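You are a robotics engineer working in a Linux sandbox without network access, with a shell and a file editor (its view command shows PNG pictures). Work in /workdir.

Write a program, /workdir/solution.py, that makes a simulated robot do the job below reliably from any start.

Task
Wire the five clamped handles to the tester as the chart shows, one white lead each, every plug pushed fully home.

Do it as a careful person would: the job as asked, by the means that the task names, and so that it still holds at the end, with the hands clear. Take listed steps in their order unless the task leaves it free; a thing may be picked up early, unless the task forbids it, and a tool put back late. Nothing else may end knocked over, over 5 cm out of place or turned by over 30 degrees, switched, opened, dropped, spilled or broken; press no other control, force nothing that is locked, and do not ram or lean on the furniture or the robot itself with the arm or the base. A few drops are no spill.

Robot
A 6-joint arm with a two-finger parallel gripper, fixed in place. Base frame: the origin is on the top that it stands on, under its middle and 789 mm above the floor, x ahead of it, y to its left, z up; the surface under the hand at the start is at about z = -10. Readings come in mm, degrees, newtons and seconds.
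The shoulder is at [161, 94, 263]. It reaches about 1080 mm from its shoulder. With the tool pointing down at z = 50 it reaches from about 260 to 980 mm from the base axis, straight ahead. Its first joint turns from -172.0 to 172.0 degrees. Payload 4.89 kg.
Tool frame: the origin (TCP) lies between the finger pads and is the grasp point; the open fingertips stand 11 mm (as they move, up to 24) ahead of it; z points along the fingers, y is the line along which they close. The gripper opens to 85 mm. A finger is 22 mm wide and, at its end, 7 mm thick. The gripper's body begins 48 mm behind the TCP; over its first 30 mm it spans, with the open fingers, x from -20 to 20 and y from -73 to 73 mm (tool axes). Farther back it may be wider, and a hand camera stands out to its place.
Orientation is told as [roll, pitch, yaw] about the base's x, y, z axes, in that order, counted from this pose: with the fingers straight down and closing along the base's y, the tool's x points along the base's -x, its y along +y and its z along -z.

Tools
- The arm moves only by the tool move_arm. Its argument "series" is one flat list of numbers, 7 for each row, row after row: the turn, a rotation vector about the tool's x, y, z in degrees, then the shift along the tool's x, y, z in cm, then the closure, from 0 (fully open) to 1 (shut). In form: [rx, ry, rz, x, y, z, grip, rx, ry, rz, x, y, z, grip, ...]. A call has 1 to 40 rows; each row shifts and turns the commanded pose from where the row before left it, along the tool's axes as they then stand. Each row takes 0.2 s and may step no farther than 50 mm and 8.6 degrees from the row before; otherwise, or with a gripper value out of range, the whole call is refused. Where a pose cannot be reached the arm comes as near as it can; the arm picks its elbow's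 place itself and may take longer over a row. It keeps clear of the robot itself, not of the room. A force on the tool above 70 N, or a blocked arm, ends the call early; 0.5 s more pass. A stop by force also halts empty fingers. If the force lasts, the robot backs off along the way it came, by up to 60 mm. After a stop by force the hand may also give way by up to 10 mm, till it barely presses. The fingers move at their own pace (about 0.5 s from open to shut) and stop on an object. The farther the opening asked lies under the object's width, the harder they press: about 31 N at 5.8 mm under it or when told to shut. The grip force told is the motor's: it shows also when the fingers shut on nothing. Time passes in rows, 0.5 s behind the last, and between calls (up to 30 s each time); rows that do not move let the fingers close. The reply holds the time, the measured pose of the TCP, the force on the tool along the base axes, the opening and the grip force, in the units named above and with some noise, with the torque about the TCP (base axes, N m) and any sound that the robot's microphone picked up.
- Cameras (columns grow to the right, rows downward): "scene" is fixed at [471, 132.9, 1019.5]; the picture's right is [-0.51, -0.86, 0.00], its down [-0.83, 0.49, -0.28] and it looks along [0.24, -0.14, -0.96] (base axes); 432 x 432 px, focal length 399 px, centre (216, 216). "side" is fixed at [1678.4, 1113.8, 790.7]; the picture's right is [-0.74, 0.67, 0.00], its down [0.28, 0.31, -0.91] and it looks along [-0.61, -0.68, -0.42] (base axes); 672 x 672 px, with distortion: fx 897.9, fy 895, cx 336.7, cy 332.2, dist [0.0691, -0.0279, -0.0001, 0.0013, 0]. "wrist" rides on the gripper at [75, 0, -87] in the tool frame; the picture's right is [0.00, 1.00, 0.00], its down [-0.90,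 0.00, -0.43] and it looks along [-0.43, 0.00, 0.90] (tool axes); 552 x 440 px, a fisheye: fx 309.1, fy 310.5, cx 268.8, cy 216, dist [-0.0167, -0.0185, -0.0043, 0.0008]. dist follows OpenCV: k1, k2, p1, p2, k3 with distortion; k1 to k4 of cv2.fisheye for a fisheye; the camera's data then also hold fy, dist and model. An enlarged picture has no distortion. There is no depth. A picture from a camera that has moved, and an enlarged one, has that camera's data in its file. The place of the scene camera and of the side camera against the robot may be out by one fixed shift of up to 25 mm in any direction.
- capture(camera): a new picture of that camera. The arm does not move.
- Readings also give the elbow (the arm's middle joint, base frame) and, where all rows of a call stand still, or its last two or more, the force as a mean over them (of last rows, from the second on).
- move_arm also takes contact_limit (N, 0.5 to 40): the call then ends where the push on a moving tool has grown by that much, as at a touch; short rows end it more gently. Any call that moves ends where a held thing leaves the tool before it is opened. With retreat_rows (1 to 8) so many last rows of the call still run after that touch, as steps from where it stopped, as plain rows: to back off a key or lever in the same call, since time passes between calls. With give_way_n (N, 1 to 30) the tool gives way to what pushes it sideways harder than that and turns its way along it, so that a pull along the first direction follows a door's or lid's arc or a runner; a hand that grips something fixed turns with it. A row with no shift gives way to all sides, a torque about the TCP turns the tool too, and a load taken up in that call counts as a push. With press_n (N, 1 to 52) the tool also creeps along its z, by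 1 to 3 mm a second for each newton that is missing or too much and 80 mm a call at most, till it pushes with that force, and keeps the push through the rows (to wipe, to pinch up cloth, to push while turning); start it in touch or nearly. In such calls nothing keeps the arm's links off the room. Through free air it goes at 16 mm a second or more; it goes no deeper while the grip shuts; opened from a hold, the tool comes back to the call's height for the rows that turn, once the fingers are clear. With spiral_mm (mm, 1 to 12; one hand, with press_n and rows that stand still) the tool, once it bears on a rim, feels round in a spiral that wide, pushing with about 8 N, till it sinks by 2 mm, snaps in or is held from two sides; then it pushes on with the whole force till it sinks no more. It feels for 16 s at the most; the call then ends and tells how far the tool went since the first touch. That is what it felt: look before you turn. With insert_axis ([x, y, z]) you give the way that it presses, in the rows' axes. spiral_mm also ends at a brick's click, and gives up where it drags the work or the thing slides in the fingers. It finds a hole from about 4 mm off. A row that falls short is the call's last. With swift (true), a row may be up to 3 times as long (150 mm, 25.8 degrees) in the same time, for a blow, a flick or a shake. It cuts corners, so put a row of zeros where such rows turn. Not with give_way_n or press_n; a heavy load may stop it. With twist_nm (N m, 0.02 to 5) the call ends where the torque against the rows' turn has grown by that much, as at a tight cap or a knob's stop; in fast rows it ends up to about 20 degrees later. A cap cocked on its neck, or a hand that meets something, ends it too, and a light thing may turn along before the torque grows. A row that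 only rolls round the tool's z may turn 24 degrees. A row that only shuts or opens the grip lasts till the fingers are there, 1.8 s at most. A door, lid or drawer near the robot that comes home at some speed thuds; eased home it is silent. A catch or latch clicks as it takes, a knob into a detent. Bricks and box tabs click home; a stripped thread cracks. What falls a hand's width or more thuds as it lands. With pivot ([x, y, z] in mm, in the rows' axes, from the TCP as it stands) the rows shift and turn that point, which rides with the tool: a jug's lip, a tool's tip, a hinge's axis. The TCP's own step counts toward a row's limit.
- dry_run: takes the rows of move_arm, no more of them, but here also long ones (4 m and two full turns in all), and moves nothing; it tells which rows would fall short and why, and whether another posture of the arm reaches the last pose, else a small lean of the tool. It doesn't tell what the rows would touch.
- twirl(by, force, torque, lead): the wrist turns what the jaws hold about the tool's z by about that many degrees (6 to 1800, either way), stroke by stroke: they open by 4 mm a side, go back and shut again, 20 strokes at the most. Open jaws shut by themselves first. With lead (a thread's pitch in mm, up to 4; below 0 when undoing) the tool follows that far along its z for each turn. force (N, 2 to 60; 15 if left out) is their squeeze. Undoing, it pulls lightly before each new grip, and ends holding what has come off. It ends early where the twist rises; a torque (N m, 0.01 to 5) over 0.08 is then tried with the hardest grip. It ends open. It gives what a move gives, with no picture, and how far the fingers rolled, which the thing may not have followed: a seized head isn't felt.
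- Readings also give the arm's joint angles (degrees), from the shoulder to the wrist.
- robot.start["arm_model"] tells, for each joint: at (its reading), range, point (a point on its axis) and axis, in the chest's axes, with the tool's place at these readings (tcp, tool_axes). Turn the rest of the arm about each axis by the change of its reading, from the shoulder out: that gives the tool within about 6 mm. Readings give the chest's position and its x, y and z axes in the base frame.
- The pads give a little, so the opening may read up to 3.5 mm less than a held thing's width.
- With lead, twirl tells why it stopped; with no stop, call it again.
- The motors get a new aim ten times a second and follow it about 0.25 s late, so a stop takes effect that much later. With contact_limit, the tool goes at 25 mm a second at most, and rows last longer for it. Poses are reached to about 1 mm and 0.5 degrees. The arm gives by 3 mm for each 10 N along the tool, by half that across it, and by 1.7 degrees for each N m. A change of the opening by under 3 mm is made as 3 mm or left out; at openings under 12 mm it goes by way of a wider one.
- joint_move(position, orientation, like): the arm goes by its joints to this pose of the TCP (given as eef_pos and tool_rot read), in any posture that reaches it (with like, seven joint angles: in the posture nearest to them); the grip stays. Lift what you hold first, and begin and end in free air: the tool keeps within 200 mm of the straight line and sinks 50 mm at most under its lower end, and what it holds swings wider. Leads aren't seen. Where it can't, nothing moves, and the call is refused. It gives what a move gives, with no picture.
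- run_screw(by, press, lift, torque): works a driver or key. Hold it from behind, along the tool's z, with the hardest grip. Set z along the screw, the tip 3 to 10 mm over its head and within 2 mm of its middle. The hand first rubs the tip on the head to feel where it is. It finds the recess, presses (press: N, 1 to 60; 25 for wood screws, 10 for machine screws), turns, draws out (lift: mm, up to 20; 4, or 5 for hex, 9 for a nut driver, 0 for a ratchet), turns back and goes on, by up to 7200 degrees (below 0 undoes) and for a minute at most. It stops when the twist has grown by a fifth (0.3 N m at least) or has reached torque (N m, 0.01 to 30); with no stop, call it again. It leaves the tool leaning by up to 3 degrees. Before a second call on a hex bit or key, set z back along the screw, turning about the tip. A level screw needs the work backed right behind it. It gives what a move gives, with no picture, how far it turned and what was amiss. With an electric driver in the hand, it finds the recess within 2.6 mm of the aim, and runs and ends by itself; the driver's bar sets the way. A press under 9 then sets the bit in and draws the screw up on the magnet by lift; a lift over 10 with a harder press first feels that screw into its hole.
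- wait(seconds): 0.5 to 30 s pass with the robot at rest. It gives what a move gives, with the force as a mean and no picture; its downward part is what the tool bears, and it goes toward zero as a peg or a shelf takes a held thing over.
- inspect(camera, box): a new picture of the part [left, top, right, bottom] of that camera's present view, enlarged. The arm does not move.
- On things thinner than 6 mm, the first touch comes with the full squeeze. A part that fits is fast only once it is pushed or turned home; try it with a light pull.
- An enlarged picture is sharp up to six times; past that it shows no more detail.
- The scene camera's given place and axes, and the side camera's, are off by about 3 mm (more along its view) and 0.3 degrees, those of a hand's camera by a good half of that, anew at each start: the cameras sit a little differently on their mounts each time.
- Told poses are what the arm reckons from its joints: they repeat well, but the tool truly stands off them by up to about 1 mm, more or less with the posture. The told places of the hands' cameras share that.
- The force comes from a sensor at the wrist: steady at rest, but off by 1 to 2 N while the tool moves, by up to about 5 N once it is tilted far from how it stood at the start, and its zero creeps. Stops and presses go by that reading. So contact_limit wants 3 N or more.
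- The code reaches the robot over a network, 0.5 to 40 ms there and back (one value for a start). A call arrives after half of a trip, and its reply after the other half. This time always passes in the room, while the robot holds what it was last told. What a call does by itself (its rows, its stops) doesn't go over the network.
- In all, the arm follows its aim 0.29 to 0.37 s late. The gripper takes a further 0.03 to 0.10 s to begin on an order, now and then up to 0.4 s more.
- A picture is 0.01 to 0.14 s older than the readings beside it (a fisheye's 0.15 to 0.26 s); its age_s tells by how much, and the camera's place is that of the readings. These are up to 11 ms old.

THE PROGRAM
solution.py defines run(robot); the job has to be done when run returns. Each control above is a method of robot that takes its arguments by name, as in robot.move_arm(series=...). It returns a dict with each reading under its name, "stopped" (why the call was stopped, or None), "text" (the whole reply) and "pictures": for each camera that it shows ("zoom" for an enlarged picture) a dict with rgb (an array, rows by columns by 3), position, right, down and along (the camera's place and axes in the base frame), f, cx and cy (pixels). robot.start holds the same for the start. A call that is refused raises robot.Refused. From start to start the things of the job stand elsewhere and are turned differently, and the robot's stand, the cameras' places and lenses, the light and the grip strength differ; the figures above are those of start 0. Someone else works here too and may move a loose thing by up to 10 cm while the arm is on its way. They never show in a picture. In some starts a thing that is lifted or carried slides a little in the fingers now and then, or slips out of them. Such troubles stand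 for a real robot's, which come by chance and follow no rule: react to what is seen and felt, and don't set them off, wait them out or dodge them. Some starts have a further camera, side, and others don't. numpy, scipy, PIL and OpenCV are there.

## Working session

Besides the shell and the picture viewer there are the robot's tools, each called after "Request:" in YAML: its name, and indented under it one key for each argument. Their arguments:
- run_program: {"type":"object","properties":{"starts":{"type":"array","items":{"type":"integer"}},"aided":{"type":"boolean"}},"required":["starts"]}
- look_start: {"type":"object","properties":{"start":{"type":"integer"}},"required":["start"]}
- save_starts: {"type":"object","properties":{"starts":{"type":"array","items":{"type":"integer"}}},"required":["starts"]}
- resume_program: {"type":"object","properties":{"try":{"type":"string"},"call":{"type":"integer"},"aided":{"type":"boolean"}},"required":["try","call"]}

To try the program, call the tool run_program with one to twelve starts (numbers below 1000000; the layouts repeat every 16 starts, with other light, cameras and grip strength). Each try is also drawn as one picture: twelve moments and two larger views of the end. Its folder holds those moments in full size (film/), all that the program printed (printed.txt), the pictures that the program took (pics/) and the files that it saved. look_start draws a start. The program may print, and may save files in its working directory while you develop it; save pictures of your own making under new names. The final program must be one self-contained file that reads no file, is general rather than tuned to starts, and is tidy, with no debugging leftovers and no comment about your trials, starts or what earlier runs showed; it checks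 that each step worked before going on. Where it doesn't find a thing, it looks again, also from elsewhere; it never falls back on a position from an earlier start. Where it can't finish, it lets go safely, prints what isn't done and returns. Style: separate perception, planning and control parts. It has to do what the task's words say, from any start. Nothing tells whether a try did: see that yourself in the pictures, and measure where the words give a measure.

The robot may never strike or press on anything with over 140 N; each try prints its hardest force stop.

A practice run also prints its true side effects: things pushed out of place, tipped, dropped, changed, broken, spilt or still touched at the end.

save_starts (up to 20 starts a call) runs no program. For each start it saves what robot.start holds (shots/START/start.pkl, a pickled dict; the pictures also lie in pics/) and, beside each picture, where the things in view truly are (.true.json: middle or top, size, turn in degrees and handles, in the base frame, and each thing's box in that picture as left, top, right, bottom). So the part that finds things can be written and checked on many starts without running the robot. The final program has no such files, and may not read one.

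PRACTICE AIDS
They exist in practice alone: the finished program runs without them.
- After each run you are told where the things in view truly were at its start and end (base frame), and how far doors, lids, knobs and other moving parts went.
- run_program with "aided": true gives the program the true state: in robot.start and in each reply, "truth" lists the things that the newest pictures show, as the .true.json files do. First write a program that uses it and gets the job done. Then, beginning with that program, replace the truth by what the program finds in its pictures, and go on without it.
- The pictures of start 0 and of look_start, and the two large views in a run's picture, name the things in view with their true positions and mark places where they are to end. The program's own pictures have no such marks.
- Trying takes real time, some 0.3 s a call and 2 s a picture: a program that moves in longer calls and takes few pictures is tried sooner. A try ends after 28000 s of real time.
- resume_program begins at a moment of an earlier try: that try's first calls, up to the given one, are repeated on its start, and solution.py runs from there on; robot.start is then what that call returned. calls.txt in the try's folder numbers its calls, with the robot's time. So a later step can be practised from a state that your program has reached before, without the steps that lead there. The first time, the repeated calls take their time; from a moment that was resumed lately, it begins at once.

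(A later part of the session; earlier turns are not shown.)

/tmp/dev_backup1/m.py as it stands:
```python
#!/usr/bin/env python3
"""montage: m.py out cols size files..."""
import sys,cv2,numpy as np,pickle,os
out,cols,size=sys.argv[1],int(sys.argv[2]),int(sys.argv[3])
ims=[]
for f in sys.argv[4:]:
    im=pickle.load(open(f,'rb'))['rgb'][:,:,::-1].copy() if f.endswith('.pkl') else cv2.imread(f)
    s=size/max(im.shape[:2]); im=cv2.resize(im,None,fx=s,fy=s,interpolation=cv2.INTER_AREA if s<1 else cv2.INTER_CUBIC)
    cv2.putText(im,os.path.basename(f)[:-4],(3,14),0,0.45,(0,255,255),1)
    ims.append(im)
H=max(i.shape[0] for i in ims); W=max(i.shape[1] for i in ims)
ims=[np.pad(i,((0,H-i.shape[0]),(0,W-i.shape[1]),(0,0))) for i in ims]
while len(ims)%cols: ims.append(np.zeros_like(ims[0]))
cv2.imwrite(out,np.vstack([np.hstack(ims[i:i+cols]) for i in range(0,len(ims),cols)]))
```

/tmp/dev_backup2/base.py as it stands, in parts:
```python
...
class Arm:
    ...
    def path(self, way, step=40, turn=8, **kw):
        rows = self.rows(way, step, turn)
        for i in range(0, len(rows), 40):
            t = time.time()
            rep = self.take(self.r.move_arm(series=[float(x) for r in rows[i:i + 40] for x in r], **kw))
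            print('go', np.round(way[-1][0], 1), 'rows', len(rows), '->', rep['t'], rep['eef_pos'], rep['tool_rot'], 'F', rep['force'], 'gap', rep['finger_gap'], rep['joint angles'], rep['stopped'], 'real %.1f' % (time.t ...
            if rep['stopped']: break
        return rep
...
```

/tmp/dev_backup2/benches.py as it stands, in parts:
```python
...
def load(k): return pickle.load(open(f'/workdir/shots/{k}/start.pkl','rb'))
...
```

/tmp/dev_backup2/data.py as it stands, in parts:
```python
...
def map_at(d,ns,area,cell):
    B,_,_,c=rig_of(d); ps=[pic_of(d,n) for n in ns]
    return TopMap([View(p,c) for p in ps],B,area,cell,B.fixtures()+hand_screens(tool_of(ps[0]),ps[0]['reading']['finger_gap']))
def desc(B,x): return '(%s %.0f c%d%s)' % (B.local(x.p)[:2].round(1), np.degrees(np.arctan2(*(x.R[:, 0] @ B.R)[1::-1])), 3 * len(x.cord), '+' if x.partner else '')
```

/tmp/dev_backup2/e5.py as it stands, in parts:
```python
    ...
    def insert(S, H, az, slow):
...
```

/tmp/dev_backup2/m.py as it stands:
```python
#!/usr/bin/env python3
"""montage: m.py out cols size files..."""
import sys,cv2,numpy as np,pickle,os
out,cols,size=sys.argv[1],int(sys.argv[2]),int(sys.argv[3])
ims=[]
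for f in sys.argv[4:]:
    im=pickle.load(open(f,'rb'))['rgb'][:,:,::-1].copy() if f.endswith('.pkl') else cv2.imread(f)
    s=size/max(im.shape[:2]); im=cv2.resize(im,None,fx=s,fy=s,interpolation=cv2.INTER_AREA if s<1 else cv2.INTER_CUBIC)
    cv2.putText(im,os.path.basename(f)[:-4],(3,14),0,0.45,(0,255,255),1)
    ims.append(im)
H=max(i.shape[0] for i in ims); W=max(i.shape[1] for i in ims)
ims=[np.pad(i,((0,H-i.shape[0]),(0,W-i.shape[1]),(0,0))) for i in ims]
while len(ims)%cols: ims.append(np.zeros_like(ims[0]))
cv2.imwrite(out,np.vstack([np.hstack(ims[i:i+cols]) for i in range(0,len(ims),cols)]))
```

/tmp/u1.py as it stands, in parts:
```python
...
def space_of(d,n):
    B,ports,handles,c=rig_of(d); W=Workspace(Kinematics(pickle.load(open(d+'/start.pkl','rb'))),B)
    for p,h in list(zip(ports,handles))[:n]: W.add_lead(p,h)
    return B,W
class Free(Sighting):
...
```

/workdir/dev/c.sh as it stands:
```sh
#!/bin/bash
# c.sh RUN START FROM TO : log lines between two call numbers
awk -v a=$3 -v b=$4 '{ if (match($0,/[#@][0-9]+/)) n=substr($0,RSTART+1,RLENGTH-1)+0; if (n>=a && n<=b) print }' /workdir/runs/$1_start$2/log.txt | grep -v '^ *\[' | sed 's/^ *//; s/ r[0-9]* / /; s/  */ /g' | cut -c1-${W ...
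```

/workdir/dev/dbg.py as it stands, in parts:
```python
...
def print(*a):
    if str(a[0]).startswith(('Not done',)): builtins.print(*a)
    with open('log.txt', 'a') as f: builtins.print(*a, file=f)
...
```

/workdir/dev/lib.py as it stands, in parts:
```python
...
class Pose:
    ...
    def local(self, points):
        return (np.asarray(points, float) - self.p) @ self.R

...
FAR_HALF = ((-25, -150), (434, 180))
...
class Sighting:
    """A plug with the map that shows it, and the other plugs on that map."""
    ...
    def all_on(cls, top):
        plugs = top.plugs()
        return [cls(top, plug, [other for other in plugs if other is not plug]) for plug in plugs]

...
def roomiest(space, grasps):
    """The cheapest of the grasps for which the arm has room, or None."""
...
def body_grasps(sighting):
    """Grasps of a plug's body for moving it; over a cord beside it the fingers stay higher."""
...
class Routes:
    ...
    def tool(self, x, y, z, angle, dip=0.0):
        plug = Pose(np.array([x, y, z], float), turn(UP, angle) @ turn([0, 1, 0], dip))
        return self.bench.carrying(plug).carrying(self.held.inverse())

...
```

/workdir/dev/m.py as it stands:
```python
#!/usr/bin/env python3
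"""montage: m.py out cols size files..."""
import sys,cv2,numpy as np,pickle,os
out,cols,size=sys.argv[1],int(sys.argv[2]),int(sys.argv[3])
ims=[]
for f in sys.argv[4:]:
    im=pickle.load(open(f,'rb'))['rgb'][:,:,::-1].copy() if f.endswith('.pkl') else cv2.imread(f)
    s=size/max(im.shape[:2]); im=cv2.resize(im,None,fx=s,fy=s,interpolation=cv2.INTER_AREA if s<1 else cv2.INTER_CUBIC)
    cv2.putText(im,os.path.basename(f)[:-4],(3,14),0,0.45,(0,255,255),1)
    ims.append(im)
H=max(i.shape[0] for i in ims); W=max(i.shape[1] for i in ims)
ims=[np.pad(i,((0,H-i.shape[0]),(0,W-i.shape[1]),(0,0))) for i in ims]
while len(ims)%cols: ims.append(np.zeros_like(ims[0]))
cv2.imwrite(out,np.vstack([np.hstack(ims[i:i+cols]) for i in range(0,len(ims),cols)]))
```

View /workdir/v/a.png

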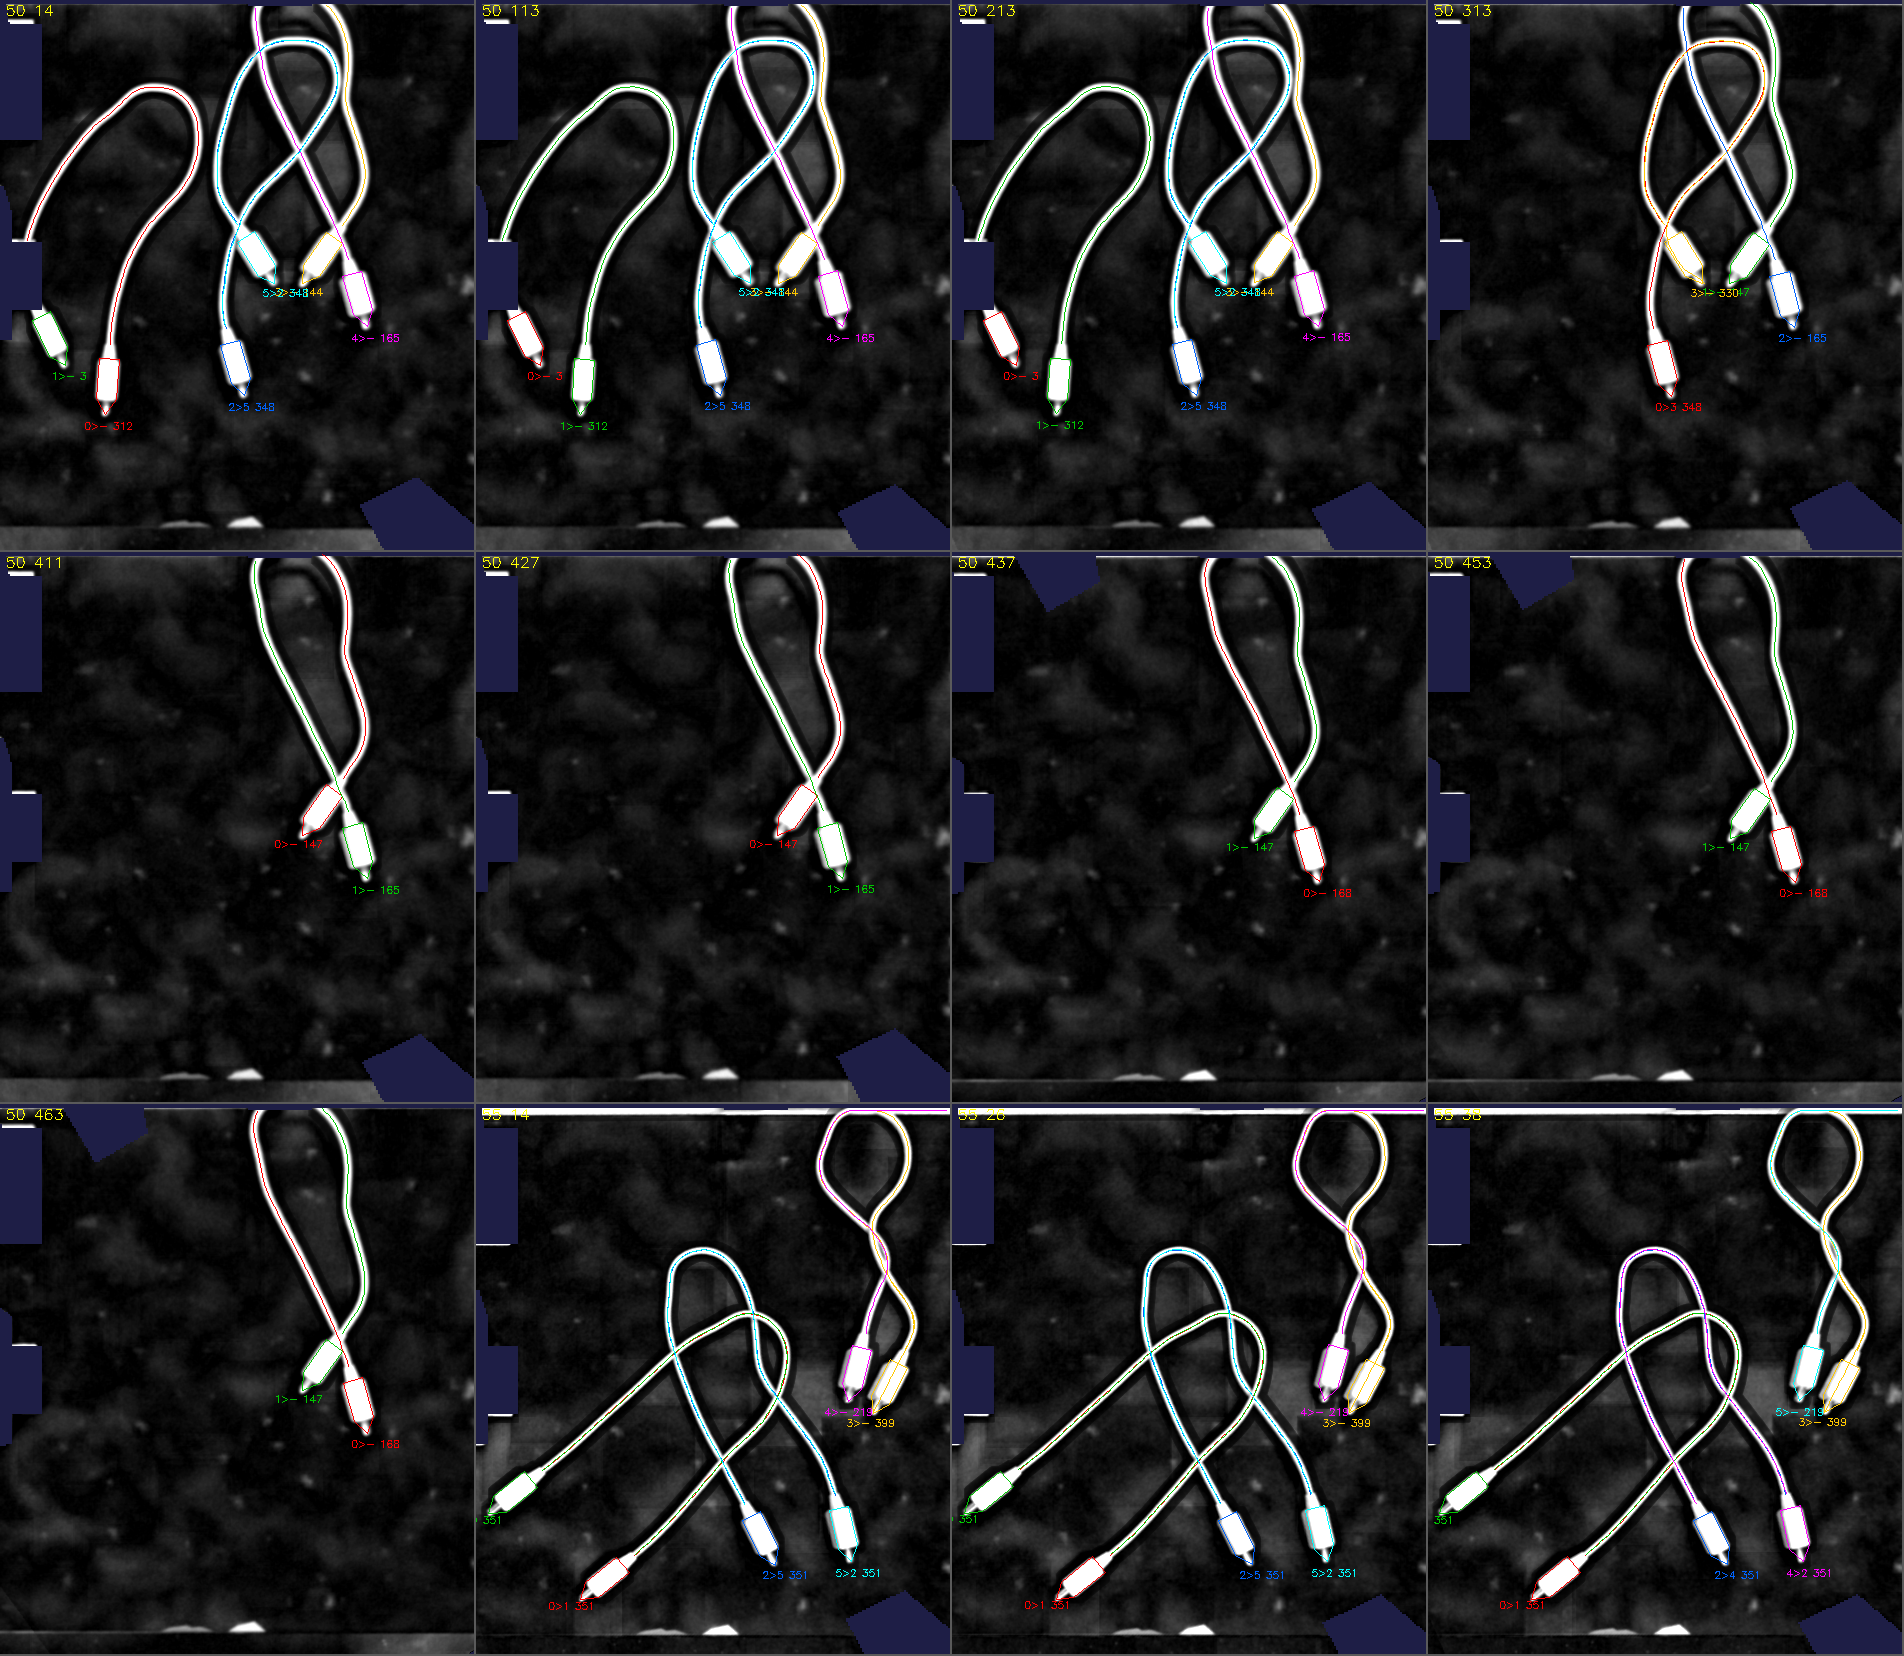

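```bash
cd /workdir && cat > /tmp/u3.py <<'E'
import sys; sys.path.insert(0,'/tmp')
from u1 import *
for d in sorted(glob.glob('/workdir/runs/023_*')+glob.glob('/workdir/runs/027_*')):
  B,W0=space_of(d,0); _,W2=space_of(d,2); _,W4=space_of(d,4)
  st=pickle.load(open(d+'/start.pkl','rb'))
  import re
  n=int(re.search(r'<look_over @(\d+)',open(d+'/log.txt').read()).group(1))
  M=map_at(d,[n-1,n],FAR_HALF,1.0)
  S=sorted(Sighting.all_on(M),key=lambda s:-B.local(s.plug.p)[0])[:2]
  print(d[-2:],'base',B.local([0,0,0]))
  for s in S:
    F=Free(s.top,s.plug,[]); out=[]
    for W in (W0,W2,W4):
      g=roomiest(W,body_grasps(F)); out.append('-' if g is None else '%.1f z%s'%(g.cost,g.tool.R[:,2]@B.R*100))
    print('   ',desc(B,s.plug),*out,sep=' | ')
E
python3 /tmp/u3.py
```

```text
40 base [-658.   30.    8.]
    | ([403. 117.] 87 c309+) | - | - | -
    | ([363. 118.] 88 c387+) | 5.9 z[ 36.  -1. -93.] | 6.3 z[ 34. -27. -90.] | 6.3 z[ 34. -27. -90.]
41 base [-675.  -46.    4.]
    | ([396.  87.] 72 c351+) | - | - | -
    | ([337.  73.] 101 c351+) | 2.9 z[ 24.   4. -97.] | 4.4 z[ 30. -45. -84.] | 4.4 z[ 30. -45. -84.]
42 base [-649.   36.    3.]
    | ([377. 134.] 55 c297+) | 1.5 z[ 24.  15. -96.] | 3.1 z[ 24.  15. -96.] | 3.1 z[ 24.  15. -96.]
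    | ([327. 143.] 83 c408+) | 0.4 z[  3.  26. -97.] | 1.1 z[ 12.  -1. -99.] | 1.1 z[ 12.  -1. -99.]
43 base [-650.   38.    7.]
    | ([421.  93.] 65 c252+) | - | - | -
    | ([348. 143.] 77 c378+) | 1.5 z[ 17.  23. -96.] | 2.6 z[ 17.  23. -96.] | 2.6 z[ 17.  23. -96.]
44 base [-650.   35.   10.]
    | ([366.  13.] -8 c351+) | 2.4 z[ 26.  -4. -97.] | 7.4 z[ 24. -15. -96.] | 8.7 z[ 22. -27. -94.]
    | ([363. 119.] 80 c354+) | 2.9 z[ 24.  -4. -97.] | 2.9 z[ 24.  -4. -97.] | 2.9 z[ 24.  -4. -97.]
45 base [-659.   44.    6.]
    | ([398. 110.] 87 c348+) | 5.9 z[ 36.  -2. -93.] | 7.4 z[ 36.  -2. -93.] | 7.4 z[ 36.  -2. -93.]
    | ([371.  68.] 108 c348+) | 2.9 z[ 23.   8. -97.] | 3.7 z[ 26. -44. -86.] | 3.7 z[ 26. -44. -86.]
46 base [-638.   26.    6.]
    | ([401.  80.] 83 c348+) | 5.9 z[ 36.  -4. -93.] | 8.5 z[ 36.  -4. -93.] | 8.5 z[ 36.  -4. -93.]
    | ([368.  84.] 102 c345+) | 2.9 z[ 24.   5. -97.] | 3.3 z[ 28. -21. -94.] | 3.3 z[ 28. -21. -94.]
47 base [-648.   49.    3.]
    | ([355.  64.] 115 c354+) | 1.1 z[ 11.   5. -99.] | 1.4 z[ 21. -45. -87.] | 1.4 z[ 21. -45. -87.]
    | ([339.  26.] 90 c354+) | 1.1 z[ 12.  -0. -99.] | 2.1 z[ 12. -26. -96.] | 2.1 z[ 12. -26. -96.]
48 base [-663.   59.   11.]
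    | ([359.  94.] 96 c348+) | 2.9 z[ 24.   3. -97.] | 3.3 z[ 26. -23. -94.] | 3.3 z[ 26. -23. -94.]
    | ([358. 129.] 112 c348+) | 2.5 z[ 28. -43. -86.] | 2.5 z[ 28. -43. -86.] | 2.5 z[ 28. -43. -86.]
49 base [-657.   37.    6.]
    | ([423.  81.] 94 c345+) | - | - | -
    | ([376. 110.] 95 c345+) | 5.9 z[ 36.   3. -93.] | 6.3 z[ 37. -23. -90.] | 6.3 z[ 37. -23. -90.]
50 base [-672.  -39.    3.]
    | ([364.  26.] 74 c165) | 3.3 z[ 30.  19. -94.] | - | -
    | ([ 355. -100.] 95 c36) | 2.9 z[ 24.   2. -97.] | 2.9 z[ 24.   2. -97.] | -
51 base [-664.   38.    4.]
    | ([403.  24.] 62 c348+) | - | - | -
    | ([368.  27.] 97 c348+) | 7.4 z[ 37. -46. -81.] | 8.2 z[ 37. -46. -81.] | 8.2 z[ 37. -46. -81.]
52 base [-667.   68.    0.]
    | ([409.  58.] 80 c348+) | - | - | -
    | ([371.  60.] 83 c348+) | 3.3 z[ 27.  23. -94.] | 6.3 z[ 31. -30. -90.] | 6.3 z[ 31. -30. -90.]
53 base [-677.   46.   10.]
    | ([400.  76.] 77 c345+) | - | - | -
    | ([370.  75.] 101 c345+) | 6.3 z[ 39. -19. -90.] | 7.4 z[ 40. -43. -81.] | 7.4 z[ 40. -43. -81.]
54 base [-649.   30.    9.]
    | ([419.  79.] 96 c351+) | - | - | -
    | ([329. 113.] 76 c351+) | 1.1 z[ 12.  -3. -99.] | 1.1 z[ 12.  -3. -99.] | 1.1 z[ 12.  -3. -99.]
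55 base [-667.  -34.    9.]
    | ([398.  16.] 117 c399) | 7.9 z[ 42. -35. -84.] | 12.7 z[ 42. -35. -84.] | 12.7 z[ 42. -35. -84.]
    | ([378.   8.] 105 c219) | 5.9 z[ 29. -19. -94.] | 11.4 z[ 43. -40. -81.] | 11.4 z[ 43. -40. -81.]
```

```bash
cd /workdir && W=330 N=70 dev/c.sh 027 51 153 171; W=330 N=70 dev/c.sh 027 51 442 460
```

```text
#153 t283.1 n2 [-90.8 118.1 51.4] F [-0. -0.3 -0.3] g 16.1 J6 17.0
><pick @153 None 
><regrip @153 None 
#154 t308.4 n33 10.0 [ -60.9 -119.1 231.5] F [-0.6 -0.5 1.5] g 11.9 J6 -148.0
>plug_in @154
<plug_advance @155 (0.20 0.58) TRUE [ 0.2 -0.4 1.1] tilt 3 
#156 t309.9 n3 [ -59.8 -119.1 224.1] F [-0.8 -0.6 1.2] g 11.9 J6 -148.0
#157 t311.7 n9 4.0 [ -59.8 -119.2 218.7] F [-0.2 -0.3 2.1] g 11.9 J6 -148.0 stopped in row 6: touch
#158 t328.9 n2 [ -58.2 -116.7 217.2] F [-3.5 -1.8 8.5] g 11.9 J6 -146.9 the tool went since the first touch: [2.9, 0.9, -1.5]
#159 t330.0 n2 [ -58. -115.8 223.6] F [-0.6 -0.3 1.1] g 11.9 J6 -146.8
#160 t331.2 n3 [ -60.1 -113.9 223.6] F [-0.4 -0.3 0.7] g 11.9 J6 -147.4
#161 t332.4 n3 [ -60.3 -113.9 224.3] F [-0.2 -0.3 1. ] g 11.9 J6 -147.4
#162 t334.1 n9 4.0 [ -60.3 -113.7 219.3] F [-0.6 -0. 1.6] g 11.9 J6 -147.7 stopped in row 6: touch
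#163 t346.7 n2 [ -61.3 -118.4 217.4] F [-1.2 -0.1 4. ] g 11.9 J6 -150.8 the tool went since the first touch: [-3.9, -2.9, -1.7] stopped in row 2: it sank and bears again, or is held from two sides
#164 t347.7 n2 [ -60.4 -118.6 223.5] F [-0.3 -0.3 1.2] g 11.9 J6 -150.7
#165 t349.0 n3 [ -59.6 -124. 223.6] F [-0.3 0.4 1.4] g 11.9 J6 -148.2
#166 t350.2 n3 [ -59.5 -123.9 223.5] F [-0.4 0.2 1.1] g 11.9 J6 -147.8
#167 t351.4 n3 [ -61. -123.7 224.6] F [-0.1 0.2 0.9] g 11.9 J6 -148.2
#168 t353.3 n9 4.0 [ -60.7 -124. 219.4] F [-0.8 -0.6 2.1] g 11.9 J6 -148.2 stopped in row 7: touch
#169 t370.3 n2 [ -59.4 -117.2 217.7] F [ 0.3 -0. 3.8] g 11.9 J6 -145.7 the tool went since the first touch: [5.5, 4.4, -1.6] stopped in row 2: it sank and bears again, or is held from two sides
#170 t371.3 n2 [ -60.4 -117.1 223.5] F [-0.6 -0.4 1.1] g 11.9 J6 -145.6
!!SETBACK find_socket @170 the pin did not find the socket
Trying again: the pin did not find the socket.
<lay_out @442 x-270 side 1 tail [-212.8 83.6] 
#443 t965.5 n15 [-56.9 19.9 98.4] F [ 0.7 1.6 -1.8] g 11.9 J6 101.0
>plug_in @443
<plug_advance @444 (0.10 0.66) TRUE [ 0.3 -0.2 0.8] tilt 1 
#445 t967.0 n3 [-56.8 20. 92.1] F [ 0.8 0.7 -1.6] g 11.9 J6 101.3
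#446 t968.9 n9 4.0 [-56.7 19.8 86.8] F [ 1.3 1.2 -0.4] g 11.9 J6 101.4 stopped in row 7: touch
#447 t984.8 n2 [-57. 17.4 87. ] F [0.2 0.3 0.7] g 11.9 J6 105.9 the tool went since the first touch: [-1.9, -1.1, 0.3] stopped in row 2: it sank and bears again, or is held from two sides
#448 t985.8 n2 [-57. 18.1 91.3] F [ 0.8 1.1 -1.7] g 11.9 J6 105.8
#449 t987.0 n3 [-57.6 15. 91.3] F [ 0.9 1.4 -1.4] g 11.9 J6 100.4
#450 t988.3 n3 [-57.9 15.1 92.3] F [ 1.1 1.5 -1.5] g 11.9 J6 100.7
#451 t989.5 n3 [-57.9 15.1 92.3] F [ 0.9 1.7 -1.6] g 11.9 J6 100.7
#452 t991.2 n9 4.0 [-57.5 14.6 87.5] F [ 1.1 1. -1. ] g 11.9 J6 100.6 stopped in row 6: touch
#453 t1003.5 n2 [-56.1 21.4 86.2] F [1. 0.9 0.3] g 11.9 J6 102.2 the tool went since the first touch: [5.3, 4.0, -1.4] stopped in row 2: it sank and bears again, or is held from two sides
#454 t1004.6 n2 [-56.4 20.4 91.2] F [ 1.2 0.7 -2. ] g 11.9 J6 102.0
#455 t1005.8 n3 [-56.1 24.1 90.9] F [ 1.3 1. -2.1] g 11.9 J6 101.8
#456 t1007.0 n3 [-56. 24.3 92.1] F [ 1.1 0.9 -2. ] g 11.9 J6 101.8
#457 t1008.8 n9 4.0 [-55.9 24.2 87.6] F [ 1.2 0.9 -0.9] g 11.9 J6 101.9 stopped in row 6: touch
#458 t1024.5 n2 [-58.1 18.4 86.5] F [0.4 1.7 0.1] g 11.9 J6 104.9 the tool went since the first touch: [-5.4, -2.9, -0.9] stopped in row 2: it sank and bears again, or is held from two sides
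#459 t1025.5 n2 [-58. 18.8 91.7] F [ 1.4 1.1 -2.4] g 11.9 J6 104.8
!!SETBACK find_socket @459 the pin did not find the socket
Trying again: the pin did not find the socket.
```

```bash
cd /workdir && cat runs/02[37]_*/log.txt | grep -o "J6 [-0-9.]* .*" | sed 's/J6 [-0-9.]* //' | grep -i "felt\|spiral\|sank\|held" | sed 's/[-0-9.]\+/N/g' | sort | uniq -c | sort -rn | cut -c1-330 | head -20
```

```text
     85 the tool went since the first touch: [N, N, N] stopped in row N: it sank and bears again, or is held from two sides
     54 the tool went since the first touch: [N, N, N] heard: snap stopped in row N: it sank and bears again, or is held from two sides
```

```bash
cd /workdir && python3 - <<'E'
import re,glob
for d in sorted(glob.glob('runs/02[37]_*')):
    L=open(d+'/log.txt').read().split('\n'); out=[]
    for i,l in enumerate(L):
        m=re.search(r'first touch: \[(.*?), (.*?), (.*?)\]',l)
        if m:
            x,y,z=map(float,m.groups()); s='%.0f/%.1f'%((x*x+y*y)**.5,-z)
            if 'snap' in l: s+='S'
            elif 'find_socket' in L[i+1]:
                k=0;F=0
                for q in L[i+2:]:
                    if 'push_home' in q: break
                    k+=1
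                    if 'snap' in q: s+='>%d(%.0fN)'%(k,F); break
                    F=max(F,float(re.search(r'F \[(.*?)\]',q).group(1).split()[2]))
            else: s+='X'
            out.append(s)
    print(d[-2:],*out)
E
```

```text
Traceback (most recent call last):
  File "<stdin>", line 15, in <module>
AttributeError: 'NoneType' object has no attribute 'group'
```

```bash
cd /workdir && cat > dev/probe.py <<'E'
import re,glob,sys
for d in sorted(sum([glob.glob('/workdir/runs/%s_*'%a) for a in sys.argv[1:]],[])):
    L=[l for l in open(d+'/log.txt').read().split('\n')]; out=[]
    for i,l in enumerate(L):
        m=re.search(r'first touch: \[(.*?), (.*?), (.*?)\]',l)
        if m:
            x,y,z=map(float,m.groups()); s='%.0f/%.1f'%((x*x+y*y)**.5,-z)
            if 'snap' in l: s+='S'
            elif '><find_socket' in L[i+1]:
                k=0;F=0
                for q in L[i+2:]:
                    if 'push_home' in q: break
                    k+=1
                    if 'snap' in q: s+='>%d(%.0fN)'%(k,F); break
                    f=re.search(r'F \[(.*?)\]',q)
                    if f: F=max(F,float(f.group(1).split()[2]))
            else: s+='X'
            out.append(s)
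    print(d[-2:],*out)
E
python3 dev/probe.py 023 027
```

```text
40 1/1.9>6(19N) 7/8.9X 3/4.1X 6/7.6X 1/2.4>7(18N) 0/6.0S 0/2.4>5(13N) 2/3.8>7(22N) 2/2.8>5(13N) 2/3.2>5(20N) 1/2.2>5(12N) 1/2.9>4(11N) 1/2.5>5(12N)
41 3/3.2>12(27N) 3/3.6>6(23N) 0/3.3>7(14N) 1/3.0>6(24N) 2/4.7>8(19N) 2/3.0>8(22N) 1/2.3>8(27N) 2/2.4>9(33N) 1/3.2>7(24N) 2/2.0>27(40N)
42 1/7.8S 0/1.9>4(8N) 1/4.5>5(13N) 0/5.8S 1/3.9>3(0N) 2/7.5>4(7N) 0/4.2S 1/3.5>5(10N) 1/6.0S 0/1.9>8(26N)
43 1/1.8S 0/4.1S 1/2.2S 2/9.6S 0/2.1S 0/4.3S 1/7.2S 0/4.4S 1/4.9S 1/1.9S
44 4/5.1>11(28N) 0/6.3S 1/5.3>6(17N) 1/7.5>5(14N) 1/4.7S 0/6.3S 1/5.0S 1/8.7S 1/5.1>5(8N) 0/8.6S
45 2/3.1>8(19N) 1/2.8>5(15N) 3/2.1>27(36N) 1/1.8>8(21N) 1/2.7>7(20N) 1/2.4>7(20N) 1/2.8>6(18N) 1/2.1>6(20N) 1/2.5>26(35N) 4/4.0>9(29N) 1/2.5>8(22N)
46 0/3.7S 1/3.8S 1/6.3>5(11N) 2/4.3>5(13N) 2/6.6>6(12N) 0/3.8S 1/6.0>16(32N) 1/3.5>4(10N) 1/5.1>4(8N) 2/4.3S
47 1/5.6>6(13N) 1/1.7>7(24N) 1/3.3>7(24N) 2/2.7>8(25N) 2/0.9X 3/3.6>7(18N) 1/3.1>6(22N) 3/3.5>5(18N) 1/3.6>6(21N) 1/3.8>15(31N) 1/2.1>7(21N)
48 1/3.7>7(15N) 2/4.5>6(20N) 2/5.6>14(31N) 1/2.7>6(21N) 1/3.4>6(16N) 1/4.5>6(18N) 1/2.5>5(14N) 1/3.2>6(21N) 2/3.3>6(14N) 2/3.0>7(18N)
49 1/2.6>8(22N) 1/2.6>9(30N) 0/1.8>7(19N) 1/3.0>6(20N) 2/3.2>7(20N) 3/3.9>7(20N) 2/2.4>9(27N) 2/3.4>6(24N) 2/0.4X 6/3.5>9(28N) 1/2.4>6(18N)
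50 0/3.7S 1/5.1>4(7N) 0/4.0S 1/4.1>4(9N) 3/2.6>6(13N) 1/8.1S 3/5.6>3(0N) 2/4.5>4(8N) 0/4.6>4(8N) 0/3.4S
51 1/2.4>8(21N) 1/4.3>6(18N) 2/3.5>8(24N) 3/1.5X 5/1.7X 7/1.6X 2/2.1X 4/1.8X 6/5.0X 4/0.9X 3/1.6>7(23N) 13/0.3X 4/1.8>25(32N) 1/1.2>8(26N) 2/-0.3X 7/1.4X 6/0.9X 5/3.3>18(32N) 4/1.8X 2/3.2>17(34N) 1/2.5>6(22N) 1/3.6>8(26N)
52 2/8.2S 0/8.2S 1/7.8S 0/5.3S 2/5.5>9(26N) 0/4.1S 1/8.0S 1/5.0S 1/7.3S 0/5.6>16(31N)
53 1/6.6S 0/4.6S 0/4.0S 5/9.7S 1/8.6S 1/8.4S 0/2.3S 2/9.5S 0/6.8S 1/6.2S
54 1/4.5>7(19N) 4/4.9>17(31N) 2/4.2>6(18N) 1/3.4>6(14N) 1/3.0>6(18N) 1/3.6>7(19N) 0/3.2>5(18N) 3/4.8>5(21N) 1/3.0>5(18N) 2/3.6>6(18N)
55 1/5.1S 2/5.5S 0/5.0S 1/4.4S 1/4.9S 1/3.8S 0/4.2S 1/3.1>4(9N)
```

```bash
cd /workdir && W=200 N=80 dev/c.sh 027 51 459 512 | cut -c1-200; ls runs/027_start51/s4[6-9]*.pkl runs/027_start51/s50*.pkl
```

```text
#459 t1025.5 n2 [-58. 18.8 91.7] F [ 1.4 1.1 -2.4] g 11.9 J6 104.8
!!SETBACK find_socket @459 the pin did not find the socket
Trying again: the pin did not find the socket.
#462 t1030.8 n23 [-55.4 121.8 200.1] F [-0.3 0.5 -0.4] g 11.9 J6 98.0
#463 t1032.6 n6 [ -5.3 110.3 64.5] F [-0.5 0.6 0.2] g 11.9 J6 97.6
#464 t1036.8 n26 4.0 [ -4.7 110.4 41.1] F [-0.3 0.7 0.4] g 11.9 J6 97.6 stopped in row 18: touch
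#465 t1037.8 n1 [ -4.7 110.4 41. ] F [0.1 0.8 0.3] g 44.4 J6 97.6
#466 t1039.0 n3 [ -5. 110.4 81.1] F [-0.4 0.7 -0.4] g 44.4 J6 97.6
><let_go @466 None 
>pick_loose_lead @466
#467 t1041.8 n10 [221.3 -18.5 310.3] F [-0.1 0.4 0.3] g 26.2 J6 102.3
<look_over @469 (P(368,28 h97 c348+) P(403,26 h63 c348+) P(-6,102 h80 c33)) 
#470 t1045.8 n14 [-279.1 -68.7 290.6] F [-0.6 0.1 0.6] g 26.2 J6 36.2
<look_over @472 (P(-212,78 h-167 c327) P(-3,99 h81 c15)) 
<next_lead @472 P(-6,102 h80 c33) 
#473 t1049.9 n11 [ -7.3 103. 53.9] F [-0.2 0.1 -0.3] g 26.2 J6 89.2
<nose_up @475 -0.47 TRUE [ 1.3 -0.5 0.2] tilt 90 
#476 t1051.5 n3 [-2.1 97.9 41.8] F [-0.3 0.6 0.1] g 26.2 J6 83.7
#477 t1052.3 n1 [-2.3 97.9 38.9] F [-0.2 0.5 -0.2] g 26.2 J6 83.5
#478 t1055.4 n14 4.0 [-2.2 97.9 24.1] F [-0.9 0.5 1.2] g 26.2 J6 83.5 stopped in row 12: touch
#479 t1056.2 n1 [-2.4 97.9 24.9] F [-0.4 0.7 0.2] g 26.2 J6 83.7
#480 t1057.2 n1 [-2.4 97.9 24.9] F [-0.7 0.7 0.3] g 12.2 J6 83.7
<close_on @480 move(-2,98 h86 z[ 0. 0. -1.] w12 o26 c0 cost0.0) Pose([ 0.3 0. 18.8] 89.6) 
#481 t1058.3 n2 [-2.8 98.3 48.8] F [-0.3 0.5 -0.7] g 11.9 J6 83.7
><pick @481 None 
><pick_loose_lead @481 False 
>connect_port @481
>lay_out @481
#482 t1075.0 n15 10.0 [ -1.7 97. 450.7] F [-0. 0.8 -0.3] g 11.9 J6 83.7
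#483 t1083.7 n40 [-89.9 85.5 251.8] F [-0.6 0.2 0. ] g 11.9 J6 -135.9
#484 t1085.3 n5 [-50.6 92.4 209.4] F [-0.5 0.5 -0.4] g 11.9 J6 -122.3
#486 t1091.2 n26 [-49.6 91.3 207.9] F [-0.3 0.4 -0.2] g 11.9 J6 -122.2
#488 t1097.2 n26 [-51.1 91.3 208.3] F [-0.4 0.2 -0.1] g 11.9 J6 -122.3
#490 t1103.1 n26 [-50.3 91.3 208.7] F [-0.7 0.7 -0.5] g 11.9 J6 -122.3
#492 t1109.0 n26 [-50.2 91.6 208.2] F [-0.8 0.3 -0.8] g 11.9 J6 -121.9
#494 t1114.9 n26 [-50. 90.7 207.6] F [-0.3 0.1 -0.2] g 11.9 J6 -122.5
#496 t1120.8 n26 [-50.3 91.4 208.1] F [-0.3 0.2 0. ] g 11.9 J6 -122.4
!!SETBACK lay_out @497 the lead's tail would not lie in the lane
Trying again: the lead's tail would not lie in the lane.
#500 t1121.8 n1 [-50.3 91.4 208.2] F [-0.5 0.5 0.1] g 11.9 J6 -122.4
#501 t1123.6 n6 [ -0.5 109.7 65.7] F [-0.2 0.4 -0.1] g 11.9 J6 -119.6
#502 t1129.5 n26 4.0 [ -0.9 109.8 26.6] F [-0.2 0.7 0.6] g 11.9 J6 -119.6
#503 t1130.5 n1 [ -0.9 109.8 26.5] F [-0.2 0.8 0.1] g 44.4 J6 -119.6
#504 t1131.7 n3 [ -1. 110. 65.8] F [ 0.1 0.5 -0.2] g 44.4 J6 -119.6
><let_go @504 None 
>pick_loose_lead @504
#505 t1134.5 n10 [241.1 139. 298.7] F [-0.3 1.2 -1. ] g 26.2 J6 -60.8
<look_over @507 (P(-14,80 h24 c3) P(26,119 h-83 c165) P(368,27 h97 c345+) P(403,25 h62 c345+)) 
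<next_lead @507 P(26,119 h-83 c165) 
#508 t1138.3 n10 [ 23.6 135.7 54.8] F [ 0.8 1.5 -1.3] g 26.2 J6 -87.4
<nose_up @510 1.07 TRUE [0.4 0.5 3.2] tilt 90 
#511 t1139.7 n3 [ 26.1 134.4 42.1] F [ 1.2 1.1 -0.9] g 26.2 J6 -86.8
#512 t1140.5 n1 [ 26.1 133.5 39.2] F [ 1.2 1.5 -0.9] g 26.2 J6 -87.7
runs/027_start51/s460_side_overview.pkl
runs/027_start51/s461_scene_overview.pkl
runs/027_start51/s468_wrist_look_over.pkl
runs/027_start51/s469_wrist_look_over.pkl
runs/027_start51/s471_wrist_look_over.pkl
runs/027_start51/s472_wrist_look_over.pkl
runs/027_start51/s474_wrist_pick.pkl
runs/027_start51/s475_wrist_pick.pkl
runs/027_start51/s485_wrist_lay_out.pkl
runs/027_start51/s487_wrist_lay_out.pkl
runs/027_start51/s489_wrist_lay_out.pkl
runs/027_start51/s491_wrist_lay_out.pkl
runs/027_start51/s493_wrist_lay_out.pkl
runs/027_start51/s495_wrist_lay_out.pkl
runs/027_start51/s497_wrist_lay_out.pkl
runs/027_start51/s498_side_overview.pkl
runs/027_start51/s499_scene_overview.pkl
runs/027_start51/s506_wrist_look_over.pkl
runs/027_start51/s507_wrist_look_over.pkl
runs/027_start51/s509_wrist_pick.pkl
```

```bash
cd /workdir && python3 dev/m.py v/a.png 3 620 runs/027_start51/s485_wrist_lay_out.pkl runs/027_start51/s498_side_overview.pkl runs/027_start51/s499_scene_overview.pkl
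```

```text
(no output)
```

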